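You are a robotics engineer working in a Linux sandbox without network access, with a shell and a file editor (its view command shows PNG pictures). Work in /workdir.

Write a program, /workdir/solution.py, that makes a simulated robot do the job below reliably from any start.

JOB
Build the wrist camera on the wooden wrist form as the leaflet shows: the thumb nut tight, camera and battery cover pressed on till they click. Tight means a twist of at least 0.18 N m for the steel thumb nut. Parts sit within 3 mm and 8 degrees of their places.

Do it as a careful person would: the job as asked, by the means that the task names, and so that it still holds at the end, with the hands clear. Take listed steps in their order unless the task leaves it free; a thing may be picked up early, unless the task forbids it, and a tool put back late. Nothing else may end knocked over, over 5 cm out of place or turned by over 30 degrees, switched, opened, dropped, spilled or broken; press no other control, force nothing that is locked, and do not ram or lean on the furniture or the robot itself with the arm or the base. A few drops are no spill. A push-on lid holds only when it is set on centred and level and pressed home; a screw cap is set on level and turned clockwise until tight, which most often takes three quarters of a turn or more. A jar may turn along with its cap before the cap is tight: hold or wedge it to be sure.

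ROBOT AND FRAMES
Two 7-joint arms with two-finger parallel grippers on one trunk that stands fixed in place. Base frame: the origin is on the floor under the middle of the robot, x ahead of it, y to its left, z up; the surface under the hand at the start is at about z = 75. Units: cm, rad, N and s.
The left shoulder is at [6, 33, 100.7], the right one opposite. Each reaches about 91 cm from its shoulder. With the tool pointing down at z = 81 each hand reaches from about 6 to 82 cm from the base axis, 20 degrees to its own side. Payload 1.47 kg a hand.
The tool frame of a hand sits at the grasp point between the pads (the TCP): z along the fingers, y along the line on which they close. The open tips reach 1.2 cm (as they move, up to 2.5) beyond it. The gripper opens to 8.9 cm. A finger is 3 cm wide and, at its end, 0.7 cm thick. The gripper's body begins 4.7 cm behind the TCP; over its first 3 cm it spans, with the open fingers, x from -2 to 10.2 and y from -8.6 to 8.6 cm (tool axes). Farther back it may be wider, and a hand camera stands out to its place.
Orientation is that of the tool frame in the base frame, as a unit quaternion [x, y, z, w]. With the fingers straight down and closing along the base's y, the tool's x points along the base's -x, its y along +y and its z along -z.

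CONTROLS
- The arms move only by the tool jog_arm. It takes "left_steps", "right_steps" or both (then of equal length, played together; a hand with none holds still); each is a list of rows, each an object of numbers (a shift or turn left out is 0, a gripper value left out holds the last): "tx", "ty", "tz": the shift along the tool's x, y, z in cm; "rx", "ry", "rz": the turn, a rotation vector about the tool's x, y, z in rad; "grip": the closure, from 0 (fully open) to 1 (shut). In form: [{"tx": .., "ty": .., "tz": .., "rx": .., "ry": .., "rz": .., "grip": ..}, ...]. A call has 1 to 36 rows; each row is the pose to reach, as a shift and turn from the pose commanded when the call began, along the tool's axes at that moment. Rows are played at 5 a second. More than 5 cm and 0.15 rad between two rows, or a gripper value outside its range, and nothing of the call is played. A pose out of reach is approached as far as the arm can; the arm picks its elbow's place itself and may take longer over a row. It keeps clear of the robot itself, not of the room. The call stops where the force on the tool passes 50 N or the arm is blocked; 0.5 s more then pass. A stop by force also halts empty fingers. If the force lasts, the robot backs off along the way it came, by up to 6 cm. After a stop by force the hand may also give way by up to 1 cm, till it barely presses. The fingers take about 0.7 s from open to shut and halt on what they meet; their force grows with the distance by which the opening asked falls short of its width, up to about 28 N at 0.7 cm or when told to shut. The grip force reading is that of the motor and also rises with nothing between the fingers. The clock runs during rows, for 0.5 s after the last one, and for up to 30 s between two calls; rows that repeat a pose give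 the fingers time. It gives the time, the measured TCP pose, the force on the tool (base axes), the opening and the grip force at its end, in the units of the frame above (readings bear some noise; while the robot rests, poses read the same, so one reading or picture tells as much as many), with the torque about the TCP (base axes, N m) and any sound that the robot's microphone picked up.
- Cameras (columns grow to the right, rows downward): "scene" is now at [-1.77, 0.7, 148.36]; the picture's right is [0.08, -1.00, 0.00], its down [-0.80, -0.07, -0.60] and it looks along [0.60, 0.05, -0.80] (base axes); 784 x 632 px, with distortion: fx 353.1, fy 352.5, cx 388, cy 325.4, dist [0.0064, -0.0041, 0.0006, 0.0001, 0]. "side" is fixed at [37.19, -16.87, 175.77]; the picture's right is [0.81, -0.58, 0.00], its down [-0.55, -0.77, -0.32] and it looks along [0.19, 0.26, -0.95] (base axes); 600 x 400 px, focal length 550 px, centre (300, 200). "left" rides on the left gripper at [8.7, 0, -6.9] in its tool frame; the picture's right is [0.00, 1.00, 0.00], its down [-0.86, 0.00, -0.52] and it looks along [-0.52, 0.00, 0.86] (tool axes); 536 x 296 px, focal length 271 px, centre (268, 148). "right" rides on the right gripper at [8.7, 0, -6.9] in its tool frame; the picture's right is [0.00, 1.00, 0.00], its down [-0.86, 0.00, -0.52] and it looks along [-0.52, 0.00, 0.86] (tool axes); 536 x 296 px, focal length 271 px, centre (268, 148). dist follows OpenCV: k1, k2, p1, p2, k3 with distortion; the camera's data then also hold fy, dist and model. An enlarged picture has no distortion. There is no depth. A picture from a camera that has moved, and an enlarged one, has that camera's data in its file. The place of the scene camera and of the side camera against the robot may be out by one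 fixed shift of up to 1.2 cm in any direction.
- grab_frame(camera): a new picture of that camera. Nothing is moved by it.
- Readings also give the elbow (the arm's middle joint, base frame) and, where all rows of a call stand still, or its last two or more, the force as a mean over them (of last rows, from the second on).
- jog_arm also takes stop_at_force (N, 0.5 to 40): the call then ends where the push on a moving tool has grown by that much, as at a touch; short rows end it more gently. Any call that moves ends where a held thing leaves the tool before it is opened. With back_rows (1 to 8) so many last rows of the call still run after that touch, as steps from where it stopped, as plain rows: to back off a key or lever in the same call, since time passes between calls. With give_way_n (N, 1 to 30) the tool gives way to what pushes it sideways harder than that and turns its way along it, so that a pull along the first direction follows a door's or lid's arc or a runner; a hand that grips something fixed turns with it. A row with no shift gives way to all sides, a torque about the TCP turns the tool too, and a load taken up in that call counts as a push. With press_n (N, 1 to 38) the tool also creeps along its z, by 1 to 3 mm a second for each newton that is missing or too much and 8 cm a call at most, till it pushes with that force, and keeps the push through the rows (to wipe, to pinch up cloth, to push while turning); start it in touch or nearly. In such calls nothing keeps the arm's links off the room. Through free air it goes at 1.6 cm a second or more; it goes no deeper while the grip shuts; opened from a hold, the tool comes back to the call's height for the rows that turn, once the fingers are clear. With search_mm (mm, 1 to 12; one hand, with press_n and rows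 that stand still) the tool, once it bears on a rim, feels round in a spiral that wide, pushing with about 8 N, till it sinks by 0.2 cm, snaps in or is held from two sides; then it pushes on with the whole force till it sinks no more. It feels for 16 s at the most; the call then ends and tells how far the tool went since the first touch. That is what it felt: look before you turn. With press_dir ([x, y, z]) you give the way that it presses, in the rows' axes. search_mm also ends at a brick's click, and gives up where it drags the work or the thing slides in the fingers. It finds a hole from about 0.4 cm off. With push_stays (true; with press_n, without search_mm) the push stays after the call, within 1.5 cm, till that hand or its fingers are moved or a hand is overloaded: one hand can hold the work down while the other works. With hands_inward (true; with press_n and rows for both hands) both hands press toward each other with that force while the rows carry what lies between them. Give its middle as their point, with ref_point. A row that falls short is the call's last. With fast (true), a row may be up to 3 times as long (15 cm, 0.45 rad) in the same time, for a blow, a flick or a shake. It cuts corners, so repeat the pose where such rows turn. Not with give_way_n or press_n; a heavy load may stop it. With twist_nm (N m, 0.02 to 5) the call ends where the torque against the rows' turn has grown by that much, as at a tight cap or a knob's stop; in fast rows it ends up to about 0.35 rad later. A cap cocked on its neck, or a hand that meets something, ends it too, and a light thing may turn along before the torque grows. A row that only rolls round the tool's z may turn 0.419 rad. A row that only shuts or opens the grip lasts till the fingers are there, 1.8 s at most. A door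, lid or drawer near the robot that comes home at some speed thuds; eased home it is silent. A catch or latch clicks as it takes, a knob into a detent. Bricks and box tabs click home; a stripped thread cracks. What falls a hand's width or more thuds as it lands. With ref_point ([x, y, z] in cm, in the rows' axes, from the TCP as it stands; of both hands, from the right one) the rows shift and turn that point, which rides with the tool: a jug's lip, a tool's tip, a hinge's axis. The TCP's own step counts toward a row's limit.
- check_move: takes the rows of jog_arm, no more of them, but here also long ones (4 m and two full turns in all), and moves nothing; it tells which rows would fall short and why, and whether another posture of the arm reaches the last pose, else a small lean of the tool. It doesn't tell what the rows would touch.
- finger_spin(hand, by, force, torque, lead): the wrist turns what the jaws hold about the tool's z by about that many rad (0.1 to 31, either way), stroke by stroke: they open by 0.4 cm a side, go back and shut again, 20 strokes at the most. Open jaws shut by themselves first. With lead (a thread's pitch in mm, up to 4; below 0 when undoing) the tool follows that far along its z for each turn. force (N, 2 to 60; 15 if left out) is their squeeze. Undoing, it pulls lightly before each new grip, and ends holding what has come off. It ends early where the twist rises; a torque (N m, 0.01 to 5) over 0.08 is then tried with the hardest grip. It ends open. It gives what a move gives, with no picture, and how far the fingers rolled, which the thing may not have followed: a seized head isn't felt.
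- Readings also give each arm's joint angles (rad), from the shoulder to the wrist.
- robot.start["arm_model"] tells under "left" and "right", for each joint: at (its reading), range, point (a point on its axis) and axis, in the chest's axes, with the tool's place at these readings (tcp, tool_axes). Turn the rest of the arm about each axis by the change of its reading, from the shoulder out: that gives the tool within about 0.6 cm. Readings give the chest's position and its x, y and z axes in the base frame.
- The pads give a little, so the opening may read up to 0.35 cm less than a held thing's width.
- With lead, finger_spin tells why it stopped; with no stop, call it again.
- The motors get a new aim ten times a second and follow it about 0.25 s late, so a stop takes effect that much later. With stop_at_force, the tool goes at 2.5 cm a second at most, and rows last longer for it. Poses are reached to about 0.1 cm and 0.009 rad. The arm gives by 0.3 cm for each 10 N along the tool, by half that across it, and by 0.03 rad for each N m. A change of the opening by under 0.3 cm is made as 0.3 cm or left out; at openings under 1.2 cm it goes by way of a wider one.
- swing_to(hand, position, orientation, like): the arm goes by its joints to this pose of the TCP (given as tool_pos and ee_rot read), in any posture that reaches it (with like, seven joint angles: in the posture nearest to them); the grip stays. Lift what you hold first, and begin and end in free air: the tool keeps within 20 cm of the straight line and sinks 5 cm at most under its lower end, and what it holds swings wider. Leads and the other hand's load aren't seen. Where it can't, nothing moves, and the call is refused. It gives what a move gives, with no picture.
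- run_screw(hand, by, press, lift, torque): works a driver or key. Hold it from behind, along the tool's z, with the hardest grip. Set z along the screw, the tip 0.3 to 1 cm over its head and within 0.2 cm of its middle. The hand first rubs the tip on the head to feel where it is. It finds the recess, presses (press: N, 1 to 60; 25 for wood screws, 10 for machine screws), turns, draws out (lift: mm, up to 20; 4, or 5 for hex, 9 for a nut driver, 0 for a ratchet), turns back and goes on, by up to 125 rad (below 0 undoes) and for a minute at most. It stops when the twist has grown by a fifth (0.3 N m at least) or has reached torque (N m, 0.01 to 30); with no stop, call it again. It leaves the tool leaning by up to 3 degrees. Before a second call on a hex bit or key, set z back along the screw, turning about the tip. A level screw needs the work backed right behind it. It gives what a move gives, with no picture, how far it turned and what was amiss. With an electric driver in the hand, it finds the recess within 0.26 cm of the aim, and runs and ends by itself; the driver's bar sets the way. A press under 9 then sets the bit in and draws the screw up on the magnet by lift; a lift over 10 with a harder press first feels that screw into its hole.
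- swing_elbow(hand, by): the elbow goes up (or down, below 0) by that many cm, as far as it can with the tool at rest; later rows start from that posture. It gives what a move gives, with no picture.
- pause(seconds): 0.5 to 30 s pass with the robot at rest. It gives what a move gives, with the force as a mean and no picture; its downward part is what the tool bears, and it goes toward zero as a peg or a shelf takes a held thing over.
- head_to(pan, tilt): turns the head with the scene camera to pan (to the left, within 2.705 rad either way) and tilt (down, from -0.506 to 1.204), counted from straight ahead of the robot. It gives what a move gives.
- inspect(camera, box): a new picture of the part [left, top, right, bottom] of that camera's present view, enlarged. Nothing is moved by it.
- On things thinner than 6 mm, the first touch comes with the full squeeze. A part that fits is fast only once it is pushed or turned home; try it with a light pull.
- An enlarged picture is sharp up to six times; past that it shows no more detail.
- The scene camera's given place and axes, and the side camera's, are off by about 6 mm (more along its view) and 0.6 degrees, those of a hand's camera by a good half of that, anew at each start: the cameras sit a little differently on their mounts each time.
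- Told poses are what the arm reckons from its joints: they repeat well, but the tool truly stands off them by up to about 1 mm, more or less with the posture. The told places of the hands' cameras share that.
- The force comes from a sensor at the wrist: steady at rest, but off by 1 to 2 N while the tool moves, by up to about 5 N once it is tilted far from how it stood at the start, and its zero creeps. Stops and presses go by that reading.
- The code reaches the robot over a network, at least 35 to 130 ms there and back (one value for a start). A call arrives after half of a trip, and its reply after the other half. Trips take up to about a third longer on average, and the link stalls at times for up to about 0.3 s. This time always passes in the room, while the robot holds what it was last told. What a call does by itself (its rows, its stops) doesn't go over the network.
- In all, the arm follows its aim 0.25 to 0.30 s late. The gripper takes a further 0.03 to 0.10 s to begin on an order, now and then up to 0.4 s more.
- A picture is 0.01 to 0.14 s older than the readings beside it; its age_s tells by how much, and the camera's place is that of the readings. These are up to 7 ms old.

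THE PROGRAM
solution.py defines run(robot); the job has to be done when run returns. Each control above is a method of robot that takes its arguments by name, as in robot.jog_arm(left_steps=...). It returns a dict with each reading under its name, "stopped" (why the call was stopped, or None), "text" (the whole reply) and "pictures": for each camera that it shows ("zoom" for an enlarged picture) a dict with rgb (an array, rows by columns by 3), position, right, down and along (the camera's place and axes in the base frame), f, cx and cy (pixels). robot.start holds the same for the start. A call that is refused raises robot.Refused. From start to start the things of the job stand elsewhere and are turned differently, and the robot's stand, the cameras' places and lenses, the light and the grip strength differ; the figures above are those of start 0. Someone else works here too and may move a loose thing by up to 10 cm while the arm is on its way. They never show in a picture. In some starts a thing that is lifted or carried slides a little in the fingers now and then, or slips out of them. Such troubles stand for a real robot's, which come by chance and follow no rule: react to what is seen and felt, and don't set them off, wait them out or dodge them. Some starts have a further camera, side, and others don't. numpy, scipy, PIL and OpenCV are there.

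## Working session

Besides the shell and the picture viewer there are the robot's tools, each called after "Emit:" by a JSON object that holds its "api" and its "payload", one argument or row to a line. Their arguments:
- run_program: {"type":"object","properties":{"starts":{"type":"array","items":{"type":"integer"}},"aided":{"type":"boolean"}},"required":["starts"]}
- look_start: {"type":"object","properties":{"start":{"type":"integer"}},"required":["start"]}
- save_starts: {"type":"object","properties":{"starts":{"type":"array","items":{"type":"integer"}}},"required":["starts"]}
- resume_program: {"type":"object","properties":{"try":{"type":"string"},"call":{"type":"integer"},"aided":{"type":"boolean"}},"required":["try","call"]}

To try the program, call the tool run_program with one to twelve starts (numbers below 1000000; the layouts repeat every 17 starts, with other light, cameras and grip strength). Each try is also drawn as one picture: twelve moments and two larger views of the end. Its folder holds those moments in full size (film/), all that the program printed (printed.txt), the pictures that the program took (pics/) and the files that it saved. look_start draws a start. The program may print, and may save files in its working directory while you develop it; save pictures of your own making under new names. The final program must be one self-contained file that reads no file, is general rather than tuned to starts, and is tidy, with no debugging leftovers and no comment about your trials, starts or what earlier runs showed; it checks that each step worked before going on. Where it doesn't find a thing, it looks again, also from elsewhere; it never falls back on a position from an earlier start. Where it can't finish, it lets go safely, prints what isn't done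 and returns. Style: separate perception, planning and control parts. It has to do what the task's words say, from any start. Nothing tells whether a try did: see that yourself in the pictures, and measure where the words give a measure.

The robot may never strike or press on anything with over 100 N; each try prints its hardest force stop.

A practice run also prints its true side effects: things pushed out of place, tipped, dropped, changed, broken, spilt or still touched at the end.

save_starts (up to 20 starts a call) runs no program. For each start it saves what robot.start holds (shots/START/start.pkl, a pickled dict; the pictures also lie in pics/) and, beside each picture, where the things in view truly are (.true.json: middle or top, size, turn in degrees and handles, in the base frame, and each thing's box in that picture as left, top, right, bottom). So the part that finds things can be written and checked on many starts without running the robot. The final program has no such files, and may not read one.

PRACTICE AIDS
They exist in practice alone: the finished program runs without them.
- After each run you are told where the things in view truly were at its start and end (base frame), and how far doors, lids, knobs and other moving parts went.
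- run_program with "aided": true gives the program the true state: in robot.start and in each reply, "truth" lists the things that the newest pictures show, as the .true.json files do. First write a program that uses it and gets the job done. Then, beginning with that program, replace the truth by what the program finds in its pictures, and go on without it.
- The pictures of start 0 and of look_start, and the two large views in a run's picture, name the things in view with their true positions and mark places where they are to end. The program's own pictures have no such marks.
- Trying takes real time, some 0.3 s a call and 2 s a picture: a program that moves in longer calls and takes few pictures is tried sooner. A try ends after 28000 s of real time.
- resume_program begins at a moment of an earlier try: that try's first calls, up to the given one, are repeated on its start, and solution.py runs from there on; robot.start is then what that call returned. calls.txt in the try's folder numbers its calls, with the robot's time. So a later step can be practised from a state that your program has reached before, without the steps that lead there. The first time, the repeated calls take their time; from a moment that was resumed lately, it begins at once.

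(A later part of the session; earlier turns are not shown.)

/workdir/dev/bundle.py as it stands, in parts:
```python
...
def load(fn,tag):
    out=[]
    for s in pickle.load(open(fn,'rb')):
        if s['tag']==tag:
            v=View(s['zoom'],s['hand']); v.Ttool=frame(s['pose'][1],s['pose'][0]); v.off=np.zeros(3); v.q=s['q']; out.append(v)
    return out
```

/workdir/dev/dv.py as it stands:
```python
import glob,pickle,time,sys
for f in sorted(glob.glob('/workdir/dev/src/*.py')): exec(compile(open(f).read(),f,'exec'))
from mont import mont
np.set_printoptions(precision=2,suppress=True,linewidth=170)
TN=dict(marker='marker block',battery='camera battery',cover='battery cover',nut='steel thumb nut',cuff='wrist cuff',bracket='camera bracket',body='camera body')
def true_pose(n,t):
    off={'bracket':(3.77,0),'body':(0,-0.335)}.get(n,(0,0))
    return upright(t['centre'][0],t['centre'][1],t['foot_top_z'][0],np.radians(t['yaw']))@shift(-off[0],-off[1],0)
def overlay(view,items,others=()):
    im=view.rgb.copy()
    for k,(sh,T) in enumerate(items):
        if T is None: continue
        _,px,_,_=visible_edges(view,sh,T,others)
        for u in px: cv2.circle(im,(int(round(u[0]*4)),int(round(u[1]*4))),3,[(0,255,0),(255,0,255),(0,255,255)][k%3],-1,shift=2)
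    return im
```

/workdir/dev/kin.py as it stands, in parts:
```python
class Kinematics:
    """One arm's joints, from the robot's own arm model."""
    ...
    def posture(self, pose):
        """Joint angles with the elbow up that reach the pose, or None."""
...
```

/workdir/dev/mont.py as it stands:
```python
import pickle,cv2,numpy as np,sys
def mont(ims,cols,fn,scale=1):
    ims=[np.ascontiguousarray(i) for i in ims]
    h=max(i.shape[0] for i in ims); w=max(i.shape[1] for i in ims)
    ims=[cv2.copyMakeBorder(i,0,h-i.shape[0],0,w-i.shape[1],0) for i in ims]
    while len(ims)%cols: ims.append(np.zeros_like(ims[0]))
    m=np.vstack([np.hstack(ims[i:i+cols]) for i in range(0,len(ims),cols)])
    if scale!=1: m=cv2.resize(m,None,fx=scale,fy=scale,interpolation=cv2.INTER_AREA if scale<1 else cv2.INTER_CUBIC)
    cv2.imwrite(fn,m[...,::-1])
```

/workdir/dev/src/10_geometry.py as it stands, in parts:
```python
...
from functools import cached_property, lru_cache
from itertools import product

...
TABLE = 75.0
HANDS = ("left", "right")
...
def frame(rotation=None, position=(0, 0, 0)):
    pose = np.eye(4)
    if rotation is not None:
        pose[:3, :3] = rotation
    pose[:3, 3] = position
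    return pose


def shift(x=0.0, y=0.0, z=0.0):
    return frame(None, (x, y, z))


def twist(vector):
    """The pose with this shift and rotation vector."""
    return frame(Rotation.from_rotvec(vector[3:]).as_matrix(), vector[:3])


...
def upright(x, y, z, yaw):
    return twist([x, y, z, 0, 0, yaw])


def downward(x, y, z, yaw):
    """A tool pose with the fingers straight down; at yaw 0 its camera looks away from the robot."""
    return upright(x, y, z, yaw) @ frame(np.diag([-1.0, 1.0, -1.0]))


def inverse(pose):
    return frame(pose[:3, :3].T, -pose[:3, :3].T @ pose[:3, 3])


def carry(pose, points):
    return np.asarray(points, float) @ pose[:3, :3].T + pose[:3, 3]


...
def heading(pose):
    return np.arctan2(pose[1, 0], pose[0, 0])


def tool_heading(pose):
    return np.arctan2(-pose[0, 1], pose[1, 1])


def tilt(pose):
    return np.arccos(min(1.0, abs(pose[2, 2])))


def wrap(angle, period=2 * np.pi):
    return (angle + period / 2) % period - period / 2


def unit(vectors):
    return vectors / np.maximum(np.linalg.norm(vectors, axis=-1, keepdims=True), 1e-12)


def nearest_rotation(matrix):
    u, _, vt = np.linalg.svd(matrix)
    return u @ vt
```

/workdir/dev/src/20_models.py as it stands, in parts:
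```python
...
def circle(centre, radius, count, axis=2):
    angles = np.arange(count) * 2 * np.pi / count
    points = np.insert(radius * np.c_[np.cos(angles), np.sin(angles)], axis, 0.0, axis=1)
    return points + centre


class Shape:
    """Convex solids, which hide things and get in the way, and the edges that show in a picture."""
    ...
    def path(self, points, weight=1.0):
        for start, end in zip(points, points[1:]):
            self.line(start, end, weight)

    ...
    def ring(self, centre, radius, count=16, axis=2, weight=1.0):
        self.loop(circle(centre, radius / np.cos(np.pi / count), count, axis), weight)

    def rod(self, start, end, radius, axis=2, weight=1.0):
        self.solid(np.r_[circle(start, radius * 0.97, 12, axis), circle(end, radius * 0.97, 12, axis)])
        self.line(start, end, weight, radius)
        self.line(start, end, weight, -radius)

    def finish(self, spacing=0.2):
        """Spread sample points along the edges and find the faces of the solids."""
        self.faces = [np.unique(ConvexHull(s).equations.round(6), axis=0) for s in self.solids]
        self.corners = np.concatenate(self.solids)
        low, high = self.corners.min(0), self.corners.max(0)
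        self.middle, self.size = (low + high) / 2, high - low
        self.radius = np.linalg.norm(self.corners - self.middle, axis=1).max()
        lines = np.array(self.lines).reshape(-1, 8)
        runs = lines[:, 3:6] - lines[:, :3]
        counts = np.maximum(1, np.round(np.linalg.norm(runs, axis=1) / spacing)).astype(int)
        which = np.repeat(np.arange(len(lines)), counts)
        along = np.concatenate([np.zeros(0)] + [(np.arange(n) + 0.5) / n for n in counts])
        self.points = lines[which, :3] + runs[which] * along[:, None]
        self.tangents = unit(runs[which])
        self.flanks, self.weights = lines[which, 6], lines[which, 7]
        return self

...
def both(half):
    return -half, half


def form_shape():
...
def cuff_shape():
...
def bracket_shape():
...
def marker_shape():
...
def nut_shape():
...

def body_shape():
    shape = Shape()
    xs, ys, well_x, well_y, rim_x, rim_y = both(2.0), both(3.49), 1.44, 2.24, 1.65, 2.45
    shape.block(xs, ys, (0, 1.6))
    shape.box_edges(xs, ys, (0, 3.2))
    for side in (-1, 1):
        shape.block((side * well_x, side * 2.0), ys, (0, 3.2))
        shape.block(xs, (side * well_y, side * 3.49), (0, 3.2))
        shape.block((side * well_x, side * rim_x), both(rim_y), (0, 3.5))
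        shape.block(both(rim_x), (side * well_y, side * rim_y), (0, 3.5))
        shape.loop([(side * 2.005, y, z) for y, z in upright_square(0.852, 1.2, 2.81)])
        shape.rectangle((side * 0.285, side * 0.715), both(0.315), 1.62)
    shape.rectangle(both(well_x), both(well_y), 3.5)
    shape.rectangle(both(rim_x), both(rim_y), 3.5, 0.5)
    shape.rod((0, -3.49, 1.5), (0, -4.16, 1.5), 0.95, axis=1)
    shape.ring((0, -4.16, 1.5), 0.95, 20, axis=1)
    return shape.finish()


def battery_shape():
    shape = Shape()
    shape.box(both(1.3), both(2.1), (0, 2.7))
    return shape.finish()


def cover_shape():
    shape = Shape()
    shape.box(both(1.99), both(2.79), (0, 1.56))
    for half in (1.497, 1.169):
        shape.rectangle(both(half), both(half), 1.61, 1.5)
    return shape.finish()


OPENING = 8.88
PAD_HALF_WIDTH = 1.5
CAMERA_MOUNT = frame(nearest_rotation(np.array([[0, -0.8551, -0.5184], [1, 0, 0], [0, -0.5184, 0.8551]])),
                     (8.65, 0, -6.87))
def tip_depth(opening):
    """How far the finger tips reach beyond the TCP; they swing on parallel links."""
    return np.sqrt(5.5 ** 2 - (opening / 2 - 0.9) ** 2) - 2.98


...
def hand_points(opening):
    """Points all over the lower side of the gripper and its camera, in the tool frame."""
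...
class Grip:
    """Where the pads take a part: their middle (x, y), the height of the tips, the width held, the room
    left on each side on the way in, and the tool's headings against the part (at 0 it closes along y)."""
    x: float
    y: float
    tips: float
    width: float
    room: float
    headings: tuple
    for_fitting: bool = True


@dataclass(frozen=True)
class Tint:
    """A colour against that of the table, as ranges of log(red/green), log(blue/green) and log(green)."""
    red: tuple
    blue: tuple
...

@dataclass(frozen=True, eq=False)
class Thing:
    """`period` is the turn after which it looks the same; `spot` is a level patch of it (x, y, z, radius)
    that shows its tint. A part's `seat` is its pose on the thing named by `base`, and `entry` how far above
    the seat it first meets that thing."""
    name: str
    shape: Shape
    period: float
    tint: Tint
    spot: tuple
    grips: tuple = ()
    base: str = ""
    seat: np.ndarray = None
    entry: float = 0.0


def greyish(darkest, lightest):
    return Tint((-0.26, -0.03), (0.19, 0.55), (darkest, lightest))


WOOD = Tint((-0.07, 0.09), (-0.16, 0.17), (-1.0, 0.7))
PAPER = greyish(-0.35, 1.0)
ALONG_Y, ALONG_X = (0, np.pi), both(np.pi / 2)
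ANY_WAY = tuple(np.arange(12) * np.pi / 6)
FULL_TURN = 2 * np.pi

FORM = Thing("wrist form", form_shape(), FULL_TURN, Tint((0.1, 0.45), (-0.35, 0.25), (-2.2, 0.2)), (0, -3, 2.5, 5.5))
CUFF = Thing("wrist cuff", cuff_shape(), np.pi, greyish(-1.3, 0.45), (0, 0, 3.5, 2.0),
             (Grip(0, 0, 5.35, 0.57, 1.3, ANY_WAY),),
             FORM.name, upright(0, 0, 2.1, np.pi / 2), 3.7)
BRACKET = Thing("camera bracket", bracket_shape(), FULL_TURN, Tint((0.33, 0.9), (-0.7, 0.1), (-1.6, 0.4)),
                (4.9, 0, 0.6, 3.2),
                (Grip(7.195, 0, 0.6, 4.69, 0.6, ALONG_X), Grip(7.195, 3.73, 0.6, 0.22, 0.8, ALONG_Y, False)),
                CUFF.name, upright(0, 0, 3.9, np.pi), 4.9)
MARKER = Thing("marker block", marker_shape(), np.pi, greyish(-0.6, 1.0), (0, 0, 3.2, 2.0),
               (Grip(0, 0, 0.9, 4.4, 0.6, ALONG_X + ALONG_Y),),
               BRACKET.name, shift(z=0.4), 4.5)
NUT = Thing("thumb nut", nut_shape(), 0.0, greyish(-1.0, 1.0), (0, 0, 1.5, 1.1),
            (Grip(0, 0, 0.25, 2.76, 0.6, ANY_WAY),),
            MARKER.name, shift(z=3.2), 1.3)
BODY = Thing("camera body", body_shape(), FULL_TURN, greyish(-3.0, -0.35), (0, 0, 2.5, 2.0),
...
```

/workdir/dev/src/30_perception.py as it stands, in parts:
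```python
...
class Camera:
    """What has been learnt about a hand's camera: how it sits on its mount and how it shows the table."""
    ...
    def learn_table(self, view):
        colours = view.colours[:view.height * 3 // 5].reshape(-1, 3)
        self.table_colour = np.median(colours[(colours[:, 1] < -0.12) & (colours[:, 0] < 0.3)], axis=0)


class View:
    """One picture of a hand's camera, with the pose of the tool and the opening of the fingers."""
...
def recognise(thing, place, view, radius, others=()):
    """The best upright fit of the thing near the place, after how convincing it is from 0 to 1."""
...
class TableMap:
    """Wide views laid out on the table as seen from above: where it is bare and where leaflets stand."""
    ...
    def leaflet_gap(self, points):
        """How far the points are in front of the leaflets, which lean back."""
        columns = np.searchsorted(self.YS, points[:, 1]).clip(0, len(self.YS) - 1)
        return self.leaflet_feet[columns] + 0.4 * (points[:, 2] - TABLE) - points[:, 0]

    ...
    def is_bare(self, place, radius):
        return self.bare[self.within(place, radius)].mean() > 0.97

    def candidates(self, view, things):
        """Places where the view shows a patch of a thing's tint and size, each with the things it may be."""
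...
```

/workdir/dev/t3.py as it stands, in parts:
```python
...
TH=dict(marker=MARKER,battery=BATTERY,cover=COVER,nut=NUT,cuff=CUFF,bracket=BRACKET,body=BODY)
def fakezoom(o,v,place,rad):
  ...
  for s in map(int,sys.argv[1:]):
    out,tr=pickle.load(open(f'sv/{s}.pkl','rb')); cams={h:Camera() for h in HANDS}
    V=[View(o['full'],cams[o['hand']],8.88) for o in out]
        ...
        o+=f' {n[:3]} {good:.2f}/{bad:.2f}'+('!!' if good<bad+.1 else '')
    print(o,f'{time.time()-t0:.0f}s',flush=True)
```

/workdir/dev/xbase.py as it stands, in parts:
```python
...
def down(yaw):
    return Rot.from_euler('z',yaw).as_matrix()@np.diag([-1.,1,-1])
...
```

```bash
cd /workdir/dev; python3 - <<'E'
p='src/20_models.py'; s=open(p).read()
a=s.index('@dataclass(frozen=True, eq=False)\nclass Thing')
s=s[:a]+'''@dataclass(frozen=True, eq=False)
class Thing:
    """`period` is the turn after which it looks the same; `spot` is a level patch of it (x, y, z, radius)
    that shows its tint; `front` is the detail that tells its front from its back. A part's `seat` is its
    pose on its `base`, and `entry` how far above the seat it first meets what it goes onto."""
    name: str
    shape: Shape
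    period: float
    tint: Tint
    spot: tuple
    grips: tuple = ()
    base: "Thing" = None
    seat: np.ndarray = None
    entry: float = 0.0
    front: Shape = None

    def like(self, pose, model):
        """Of the poses in which it looks as in this one, the one turned most nearly like the model."""
        turn = heading(inverse(pose) @ model)
        return pose @ upright(0, 0, 0, turn - wrap(turn, self.period) if self.period else turn)


def greyish(darkest, lightest):
    return Tint((-0.26, -0.03), (0.19, 0.55), (darkest, lightest))


WOOD = Tint((-0.07, 0.09), (-0.16, 0.17), (-1.0, 0.7))
PAPER = greyish(-0.35, 1.0)
ALONG_Y, ALONG_X = (0, np.pi), both(np.pi / 2)
ANY_WAY = tuple(np.arange(12) * np.pi / 6)
FULL_TURN = 2 * np.pi

FORM = Thing("wrist form", form_shape(), FULL_TURN, Tint((0.1, 0.45), (-0.35, 0.25), (-2.2, 0.2)), (0, -3, 2.5, 5.5))
CUFF = Thing("wrist cuff", cuff_shape(), np.pi, greyish(-1.3, 0.45), (0, 0, 3.5, 2.0),
             (Grip(0, 0, 5.35, 0.57, 1.3, ANY_WAY),),
             FORM, upright(0, 0, 2.1, np.pi / 2), 3.7)
BRACKET = Thing("camera bracket", bracket_shape(), FULL_TURN, Tint((0.33, 0.9), (-0.7, 0.1), (-1.6, 0.4)),
                (4.9, 0, 0.6, 3.2),
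                (Grip(7.195, 0, 0.6, 4.69, 0.6, ALONG_X), Grip(7.195, 3.73, 0.6, 0.22, 0.8, ALONG_Y, False)),
                CUFF, upright(0, 0, 3.9, np.pi), 4.9)
MARKER = Thing("marker block", marker_shape(), np.pi, greyish(-0.6, 1.0), (0, 0, 3.2, 2.0),
               (Grip(0, 0, 1.2, 4.4, 0.6, ALONG_X + ALONG_Y),),
               CUFF, shift(z=4.3), 4.5)
NUT = Thing("thumb nut", nut_shape(), 0.0, greyish(-1.0, 1.0), (0, 0, 1.5, 1.1),
            (Grip(0, 0, 0.3, 2.76, 0.6, ANY_WAY),),
            CUFF, shift(z=7.5), 1.3)
BODY = Thing("camera body", body_shape(), FULL_TURN, greyish(-3.0, -0.35), (0, 0, 2.5, 2.0),
             (Grip(0, 0, 1.65, 4.0, 0.6, ALONG_X), Grip(0, -0.335, 0.8, 7.65, 0.6, ALONG_Y, False)),
             BRACKET, shift(7.195, 0, 0.4), 1.3, add_lens(Shape()).finish(0.1))
BATTERY = Thing("battery", battery_shape(), np.pi, Tint((-1.2, -0.3), (0.5, 1.3), (-1.6, 0.5)), (0, 0, 2.4, 1.2),
                (Grip(0, 0, 2.0, 2.6, 0.6, ALONG_X), Grip(0, 0, 2.0, 4.2, 0.6, ALONG_Y)),
                BODY, shift(z=1.6), 1.9)
COVER = Thing("battery cover", cover_shape(), np.pi, greyish(-3.0, 1.0), (0, 0, 1.5, 2.0),
              (Grip(0, 0, 0.4, 4.0, 0.6, ALONG_X), Grip(0, 0, 0.4, 5.6, 0.6, ALONG_Y)),
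              BODY, shift(z=3.2), 1.1)
PARTS = (CUFF, BRACKET, MARKER, NUT, BODY, BATTERY, COVER)
'''
s=s.replace('''    shape.rod((0, -3.49, 1.5), (0, -4.16, 1.5), 0.95, axis=1)
    shape.ring((0, -4.16, 1.5), 0.95, 20, axis=1)
    return shape.finish()
''','''    return add_lens(shape).finish()
''').replace('''def body_shape():''','''def add_lens(shape):
    shape.rod((0, -3.49, 1.5), (0, -4.16, 1.5), 0.95, axis=1)
    shape.ring((0, -4.16, 1.5), 0.95, 20, axis=1)
    return shape


def body_shape():''')
s=s.replace('''        self.radius = np.linalg.norm(self.corners - self.middle, axis=1).max()
''','''        self.radius = np.linalg.norm(self.corners - self.middle, axis=1).max()
''')
open(p,'w').write(s)
E
python3 - <<'E'
import sys; sys.path.insert(0,'/workdir/dev')
from dv import *
exec(open('/workdir/dev/kin.py').read())
st=pickle.load(open('/workdir/shots/0/start.pkl','rb'))
K=Kinematics(st,'left')
for z in (77,84,91,96,105):
    o=f'z{z} '
    for r in (20,30,60,66,68,70,71,72,73,74,75):
        T=downward(6+r*np.cos(-.4),33+r*np.sin(-.4),z,1.5); t0=time.time(); q=K.posture(T); dt=time.time()-t0
        o+=f'{r}:'+('--' if q is None else f'{q[3]:.2f}')+' '
    print(o,f'{dt*1e3:.1f}ms')
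print(hand_points(5.6).shape)
E
```

```text
z77 20:3.19 30:2.85 60:1.67 66:1.30 68:1.15 70:0.96 71:0.83 72:0.64 73:-- 74:-- 75:--  4.2ms
z84 20:3.11 30:2.81 60:1.64 66:1.27 68:1.10 70:0.90 71:0.75 72:0.43 73:-- 74:-- 75:--  4.2ms
z91 20:2.96 30:2.70 60:1.55 66:1.16 68:0.98 70:0.70 71:-- 72:-- 73:-- 74:-- 75:--  4.0ms
z96 20:2.82 30:2.59 60:1.46 66:1.03 68:0.80 70:-- 71:-- 72:-- 73:-- 74:-- 75:--  4.0ms
z105 20:2.54 30:2.35 60:1.19 66:-- 68:-- 70:-- 71:-- 72:-- 73:-- 74:-- 75:--  4.1ms
(956, 3)
```

```bash
cd /workdir/dev; cat > src/40_planning.py <<'E'
# ======================================================================================
# Planning: poses in, choices out. Nothing here moves the robot.
# ======================================================================================

class Setback(Exception):
    """A step did not work; it may be tried again."""


class Kinematics:
    """One arm's joints, from the robot's own arm model."""

    def __init__(self, start, hand):
        model = start["arm_model"][hand]
        chest = frame(nearest_rotation(np.array(start["chest axes"]).T), start["chest position"])
        self.at = np.array(model["at"])
        self.limits = np.array(model["range"])
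        self.points = carry(chest, model["point"])
        self.axes = unit(np.array(model["axis"]) @ chest[:3, :3].T)
        self.tool = chest @ frame(nearest_rotation(np.array(model["tool_axes"]).T), model["tcp"])
        self.shoulder = self.points[0]
        self.side = np.sign(self.shoulder[1])
        self.sense = np.sign(self.axes[0, 2])
        self.strains = {}

    def forward(self, joints):
        """The tool's pose and the Jacobian of its shift and turn."""
        pose, points, axes = np.eye(4), [], []
        turns = Rotation.from_rotvec(self.axes * (joints - self.at)[:, None]).as_matrix()
        for point, axis, turn in zip(self.points, self.axes, turns):
            points.append(carry(pose, point))
            axes.append(pose[:3, :3] @ axis)
            pose = pose @ frame(turn, point - turn @ point)
        pose = pose @ self.tool
        return pose, np.c_[np.cross(axes, pose[:3, 3] - points), axes].T

    def bearing(self, position):
        return np.arctan2(position[1] - self.shoulder[1], position[0] - self.shoulder[0])

    def roll(self, pose):
        """About the angle of the last joint with the tool pointing down."""
        return wrap(np.pi + self.sense * (self.bearing(pose[:3, 3]) - tool_heading(pose)))

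    def turn_between(self, start, end):
        """The tool's turn about the vertical from one pose to the other, the way that the wrist can go."""
        swing = self.bearing(end[:3, 3]) - self.bearing(start[:3, 3])
        return swing - self.sense * (self.roll(end) - self.roll(start))

    def posture(self, pose):
        """Joint angles with the elbow up that reach the pose, or None."""
        joints = np.array([self.sense * self.bearing(pose[:3, 3]), 0.4, 0.0, 1.6, 0.0, 1.1, self.roll(pose)])
        free = [0, 1, 3, 4, 5, 6]
        scale = np.array([1, 1, 1, 30, 30, 30])
        for _ in range(20):
            reached, jacobian = self.forward(joints)
            turn = Rotation.from_matrix(pose[:3, :3] @ reached[:3, :3].T).as_rotvec()
            error = np.r_[pose[:3, 3] - reached[:3, 3], turn] * scale
            if np.linalg.norm(error) < 0.02:
                return joints
            rows = jacobian[:, free] * scale[:, None]
            step = np.linalg.solve(rows.T @ rows + 0.3 * np.eye(6), rows.T @ error)
            joints[free] += step * min(1.0, 0.5 / np.abs(step).max())
        return None

    def strain(self, pose):
        """How awkward the pose is for the arm: 0 when it is easy, infinite when it is out of reach."""
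        key = (pose.round(2) + 0.0).tobytes()
        if key not in self.strains:
            joints, across = self.posture(pose), -self.side * pose[1, 3]
            self.strains[key] = np.inf
            if joints is not None and across < 22:
                room = np.minimum(joints - self.limits[:, 0], self.limits[:, 1] - joints)
                if joints[3] > 0.62 and room.min() > 0.12:
                    self.strains[key] = (4 * max(0, 1.0 - joints[3]) + 2 * max(0, 0.6 - room.min())
                                         + 0.04 * max(0, across))
        return self.strains[key]

    def reaches(self, pose):
        return self.strain(pose) < np.inf

    def drawn_in(self, pose, least=0.0):
        """The pose, moved toward the shoulder by at least so much and as far as needed to reach it."""
        inward = unit((self.shoulder - pose[:3, 3]) * (1, 1, 0))
        poses = [shift(*inward * distance) @ pose for distance in np.arange(least, least + 14, 1.5)]
        return next((pose for pose in poses if self.reaches(pose)), poses[0])


def between(start, end, turn, length=4.5, angle=0.13):
    """Evenly spaced poses along the straight way to the end; the tool turns by about `turn` about the vertical."""
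    rest = Rotation.from_matrix(end[:3, :3] @ (upright(0, 0, 0, turn) @ start)[:3, :3].T).as_rotvec()
    run = end[:3, 3] - start[:3, 3]
    count = int(np.ceil(max(1, np.linalg.norm(run) / length, (abs(turn) + np.linalg.norm(rest)) / angle)))
    return [frame((twist(np.r_[0, 0, 0, rest * share]) @ upright(0, 0, 0, turn * share) @ start)[:3, :3],
                  start[:3, 3] + run * share) for share in np.arange(1, count + 1) / count]


class Scene:
    """Where the things are known to be."""

    def __init__(self):
        self.poses = {}
        self.table = TableMap()

    def others(self, *things):
        return [(thing.shape, pose) for thing, pose in self.poses.items() if thing not in things]

    def seat(self, part):
        return self.poses[part.base] @ part.seat

    def clearance(self, points, *ignored):
        gaps = [self.table.leaflet_gap(points).min()]
        for shape, pose in self.others(*ignored):
            local = carry(inverse(pose), points)
            near = (np.abs(local - shape.middle) < shape.size / 2 + 3).all(1)
            if near.any():
                gaps.append(shape.gap(local[near]).min())
        return min(gaps)


@dataclass
class Transfer:
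    """A hand takes the part with the tool at `grasp` (in the part's frame) and brings it to `target`:
    its seat, or else a free place on the table from which it can be taken better."""
    part: Thing
    hand: str
    grip: Grip
    grasp: np.ndarray
    target: np.ndarray
    onto_seat: bool


class Planner:
    LEANS = (0.0, 0.17, -0.17, 0.34, -0.34, 0.5, -0.5)
    LIFT = 4.0

    def __init__(self, scene, kinematics):
        self.scene, self.kinematics = scene, kinematics
        self.failed = []

    def grasps(self, part, leans):
        for hand, (rank, grip), lean in product(HANDS, enumerate(part.grips), leans):
            tips = grip.tips + PAD_HALF_WIDTH * abs(np.sin(lean))
            for yaw in grip.headings:
                grasp = downward(grip.x, grip.y, tips, yaw) @ twist([0, 0, 0, 0, lean, 0])
                yield 0.4 * rank + 6 * abs(lean), hand, grip, grasp @ shift(z=-tip_depth(grip.width))

    def effort(self, hand, part, grip, tool, lift):
        """The cost of working with the tool here and up to `lift` higher, with the fingers open round the part."""
        strain = max(self.kinematics[hand].strain(shift(z=height) @ tool) for height in (0, lift))
        if strain == np.inf:
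            return strain
        points = carry(shift(z=0.3) @ tool, hand_points(grip.opening))
        gap = self.scene.clearance(points, part)
        if gap < 0.25 or points[:, 2].min() < TABLE + 0.4:
            return np.inf
        against_light = max(0.0, abs(tool_heading(tool)) - 2.0)
        failures = sum(np.allclose(tool, other, atol=0.3) for other in self.failed)
        return strain + 2 * max(0.0, 1.2 - gap) + 0.3 * against_light + 3 * failures

    def pickups(self, part, pose, leans):
        options = [(cost + self.effort(hand, part, grip, pose @ grasp, self.LIFT), hand, grip, grasp)
                   for cost, hand, grip, grasp in self.grasps(part, leans)]
        return sorted((option for option in options if option[0] < np.inf), key=lambda option: option[0])

    def to_seat(self, part, pose, leans):
        """The cheapest transfer straight from the pose to the seat, after its cost."""
        count = round(FULL_TURN / part.period) if part.period else len(ANY_WAY)
        seats = [self.scene.seat(part) @ upright(0, 0, 0, index * FULL_TURN / count) for index in range(count)]
        best = np.inf, None
        for cost, hand, grip, grasp in self.pickups(part, pose, leans):
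            for seat in seats if grip.for_fitting and cost < best[0] else ():
                total = cost + self.effort(hand, part, grip, seat @ grasp, part.entry + 0.8)
                if total < best[0]:
                    best = total, Transfer(part, hand, grip, grasp, seat, True)
        return best

    def free_places(self, part, near):
        """Bare places on the table in front of the robot, the nearest first."""
        places = sorted(product(range(36, 58, 3), range(-21, 22, 3)), key=lambda place: np.hypot(*(place - near[:2])))
        room = max(part.shape.size[:2]) / 2 + 3.0
        for place in places:
            points = np.r_[circle((*place, TABLE + 0.5), room, 24), circle((*place, TABLE + 0.5), room / 2, 12)]
            if self.scene.table.is_bare(place, room) and self.scene.clearance(points, part) > 1.0:
                yield place

    def to_table(self, part, pose, pickups, leans):
        """The cheapest transfer to a free place from which the part can go to its seat, after its cost."""
        best = np.inf, None
        for place in islice(self.free_places(part, pose[:3, 3]), 0, 12, 3):
            for yaw in np.arange(8) * FULL_TURN / 8:
                target = upright(*place, TABLE, yaw) @ shift(*-part.shape.middle * (1, 1, 0))
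                onward = self.to_seat(part, target, leans)[0]
                for cost, hand, grip, grasp in pickups[:8]:
                    total = cost + onward + self.effort(hand, part, grip, target @ grasp, self.LIFT)
                    if total < best[0]:
                        best = total, Transfer(part, hand, grip, grasp, target, False)
            if best[1]:
                break
        return best

    def transfer(self, part):
        """The part's next transfer. It goes onto its seat with an upright tool wherever that can be done."""
        pose = self.scene.poses[part]
        for leans in (self.LEANS[:1], self.LEANS[:1 if part is NUT else 5]):
            cost, direct = self.to_seat(part, pose, leans)
            if cost < 2.5:
                return direct
            detour_cost, detour = self.to_table(part, pose, self.pickups(part, pose, self.LEANS), leans)
            if direct or detour:
                return direct if cost < detour_cost + 1.5 else detour
        raise Setback(f"no hand can bring the {part.name} to its place")

    def route(self, hand, start, end, points):
        """Poses from start to end that keep the points (in the tool frame) clear: up, across and down."""
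        kinematics, routes = self.kinematics[hand], []
        hanging = max(pose[2, 3] - carry(pose, points)[:, 2].min() for pose in (start, end))
        for higher, inward in product((0, 2.5, 5, 8, 12), (0, 6, 14)):
            height = TABLE + 5.0 + hanging + higher
            above = [kinematics.drawn_in(shift(z=max(0.0, height - pose[2, 3])) @ pose, inward) for pose in (start, end)]
            legs = [between(a, b, kinematics.turn_between(a, b)) for a, b in zip([start, *above], [*above, end])]
            gaps = [self.scene.clearance(carry(pose, points)) for pose in (start, end)]
            gap = min(self.scene.clearance(carry(pose, points))
                      for a, b in zip([start, *above], [*above, end])
                      for pose in between(a, b, kinematics.turn_between(a, b), 1.5, 0.2))
            routes.append((gap, sum(legs, [])))
            if gap > min(1.5, min(gaps) - 0.1):
                break
        gap, route = max(routes, key=lambda entry: entry[0])
        if gap < min(0.2, min(gaps) - 0.1):
            raise Setback("there is no clear way for the hand")
        return route

    def viewpoints(self, hand, point):
        """Tool poses all round the point, near and far, from which the hand's camera has it well in view."""
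        kinematics, poses = self.kinematics[hand], []
        for roll, height, slant in ((0.8, 22, 0.25), (2.0, 15, 0.4), (3.3, 20, 0.2), (4.6, 15, 0.4), (5.4, 21, 0.3)):
            yaw = kinematics.bearing(point) + kinematics.side * roll
            pose = downward(*point[:2], TABLE + height, yaw) @ shift(x=(height + 4) * slant - CAMERA_MOUNT[0, 3])
            pose = kinematics.drawn_in(pose)
            if kinematics.reaches(pose) and self.scene.clearance(carry(pose, hand_points(OPENING))) > 2:
                poses.append(pose)
        return poses
E
python3 - <<'E'
p='/workdir/dev/src/10_geometry.py'; s=open(p).read()
s=s.replace('from itertools import product','from itertools import islice, product'); open(p,'w').write(s)
p='/workdir/dev/src/20_models.py'; s=open(p).read()
s=s.replace('''    for_fitting: bool = True

''','''    for_fitting: bool = True

    @property
    def opening(self):
        return min(OPENING, self.width + 2 * self.room)

''',1); open(p,'w').write(s)
E
cat > t6.py <<'E'
from t3 import *
st=pickle.load(open('/workdir/shots/0/start.pkl','rb'))
K={h:Kinematics(st,h) for h in HANDS}
for s in map(int,sys.argv[1:]):
    out,tr=pickle.load(open(f'sv/{s}.pkl','rb')); cams={h:Camera() for h in HANDS}
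    V=[View(o['full'],cams[o['hand']],8.88) for o in out]
    sc=Scene(); M=sc.table
    for v in V[:2]: v.camera.learn_table(v)
    for v in V: M.add(v)
    best=(0,None)
    for o,v in zip(out,V):
        for g in M.candidates(v,[FORM]):
            a,T=recognise(FORM,g[0][1],fakezoom(o,v,g[0][1],13),4.5)
            if a>best[0]: best=(a,T)
    sc.poses[FORM]=best[1]
    for n,th in TH.items(): sc.poses[th]=true_pose(n,tr[TN[n]])
    P=Planner(sc,K); o_=f'{s%17} F{best[1][:2,3].round()} '; t0=time.time()
    for p in PARTS:
        o_+=p.name.split()[-1][:3]+':'
        for k in range(3):
            try: t=P.transfer(p)
            except Setback as e: o_+='NONE '; break
            a=sc.poses[p]@t.grasp; b=t.target@t.grasp
            o_+=f'{t.hand[0]}{p.grips.index(t.grip)}({tool_heading(a):.1f}>{tool_heading(b):.1f}'+(f' lean{tilt(a):.2f}' if tilt(a)>.01 else '')+')'+(' ' if t.onto_seat else '+')
            sc.poses[p]=t.target
            if t.onto_seat: break
        sc.poses[p]=sc.seat(p)
    print(o_,[len(P.viewpoints(h,carry(best[1],FORM.spot[:3]))) for h in HANDS],f'{time.time()-t0:.0f}s',flush=True)
E
python3 t6.py $(seq 17 33)
```

```text
0 F[59.  2.] cuf:l0(-1.6>1.6) bra:l0(-1.7>0.0) blo:l0(1.7>1.6) nut:r0(2.4>-0.5) bod:l0(-1.9>0.0) bat:r0(-0.3>-3.1) cov:r1(-0.8>1.6)  [5, 5] 0s
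1 F[59.  2.] cuf:l0(1.1>0.5) bra:l0(3.0>-3.1) blo:l0(-1.8>1.6) nut:r0(1.3>-1.0) bod:r0(-0.6>0.0) bat:l1(-2.3>1.6) cov:l1(0.7>1.6)  [5, 5] 0s
2 F[64.  7.] cuf:l0(1.6>0.5) bra:l0(0.2>-1.6 lean0.17)+l0(-1.6>0.0) blo:l0(-2.6>1.6) nut:l0(-1.9>-1.6) bod:r1(-2.1>-0.8)+r0(-2.4>-3.1) bat:l1(-1.1>-1.6) cov:r1(-0.8>-1.6)  [5, 5] 1s
3 F[63. -3.] cuf:l0(0.6>2.1) bra:l1(0.7>-2.4 lean0.17)+r0(2.4>-3.1) blo:l0(-3.0>1.6) nut:l0(0.1>1.0) bod:r0(2.8>-1.6 lean0.17)+r0(-1.6>-3.1) bat:r1(-0.3>1.6) cov:r0(-1.0>-3.1)  [5, 5] 3s
4 F[63. -8.] cuf:r0(-1.6>-0.5) bra:l0(3.1>1.6)+r0(1.6>-3.1) blo:r0(-0.9>1.6) nut:r0(-0.9>1.6) bod:r0(-2.3>0.0) bat:r1(1.0>1.6) cov:r1(-1.4>-1.6)  [5, 5] 1s
5 F[64.  7.] cuf:l0(-1.3>1.6) bra:l0(2.3>-3.1) blo:l0(-0.9>-1.6) nut:l0(0.5>1.6) bod:r0(1.4>-3.1) bat:l1(-1.4>1.6) cov:r0(-1.3>-3.1)  [5, 5] 0s
6 F[59. -3.] cuf:r0(-0.7>-1.6) bra:r0(2.5>3.1) blo:l0(-3.1>1.6) nut:r0(1.8>1.6) bod:r0(-0.1>3.1) bat:r1(-1.6>-1.6) cov:r1(2.1>-1.6 lean0.17)+r1(1.6>-1.6)  [5, 5] 1s
7 F[68.  2.] cuf:l0(-1.6>-1.6) bra:r0(-1.9>0.0) blo:l0(3.1>-1.6) nut:l0(0.5>-1.6) bod:l0(-1.6>-1.6 lean0.17)+r0(-1.6>-3.1) bat:r0(-0.9>-3.1) cov:r1(-1.0>1.6)  [5, 5] 1s
8 F[64. 12.] cuf:l0(-1.7>1.6) bra:l0(2.5>3.1) blo:l0(1.8>1.6) nut:l0(-1.4>1.0) bod:r0(3.0>1.6 lean0.17)+r0(1.6>-0.0) bat:l1(0.6>-1.6) cov:r0(-1.5>-0.0)  [5, 5] 1s
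9 F[59.  2.] cuf:l0(-1.4>1.6) bra:l0(-2.2>0.0) blo:l0(2.6>-1.6) nut:r0(1.0>-0.3 lean0.17)+l0(-1.8>-1.6) bod:r0(-3.0>-3.1) bat:r0(-1.2>-3.1) cov:r1(1.0>1.6)  [5, 5] 2s
10 F[59.  2.] cuf:l0(-1.8>1.6) bra:l0(-3.0>-0.0) blo:l0(2.3>-1.6) nut:r0(-1.2>1.6) bod:r0(-0.9>-0.0) bat:r1(-1.1>-1.6) cov:r0(2.1>3.1)  [5, 5] 0s
11 F[58.  2.] cuf:l0(1.9>0.5) bra:l1(-1.8>2.4)+l0(0.8>0.0) blo:l0(1.9>1.6) nut:r0(-1.0>1.6) bod:r0(-2.3>0.0) bat:r0(1.5>-3.1) cov:r1(-0.4>1.6)  [5, 5] 1s
12 F[58. -3.] cuf:r0(-1.5>-1.0) bra:l0(0.0>0.0) blo:l0(2.3>-1.6) nut:l0(2.3>0.8 lean0.17)+l0(0.8>1.6) bod:r0(-2.2>-3.1) bat:r1(-2.3>1.6) cov:r1(0.9>1.6)  [5, 5] 2s
13 F[59. 11.] cuf:l0(2.8>1.6) bra:l0(-2.8>-0.0) blo:l0(-1.9>1.6) nut:l0(1.3>1.6) bod:r0(-1.6>-0.0) bat:l1(-0.9>-1.6) cov:r1(-1.0>1.6)  [5, 5] 0s
14 F[59.  2.] cuf:l0(0.6>-1.6) bra:l0(3.0>-0.0) blo:l0(-1.6>1.6) nut:r0(0.9>-1.1) bod:r0(-1.0>3.1) bat:r1(0.1>-1.6) cov:r1(-1.0>-1.6)  [5, 5] 0s
15 F[58.  2.] cuf:r0(-1.9>1.6) bra:l0(1.5>-0.0) blo:l0(2.8>1.6) nut:l0(1.3>1.6) bod:r0(1.8>3.1) bat:r0(1.1>3.1) cov:r0(-1.4>3.1)  [5, 5] 1s
16 F[64. -3.] cuf:r0(-2.5>-0.8 lean0.17)+l0(0.8>-1.6) bra:l0(-1.6>0.8)+r0(-2.4>-3.1) blo:l0(2.4>-1.6) nut:r0(3.0>1.6) bod:r0(-1.2>-3.1) bat:r0(1.1>-3.1) cov:r1(0.9>1.6)  [5, 5] 2s
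```

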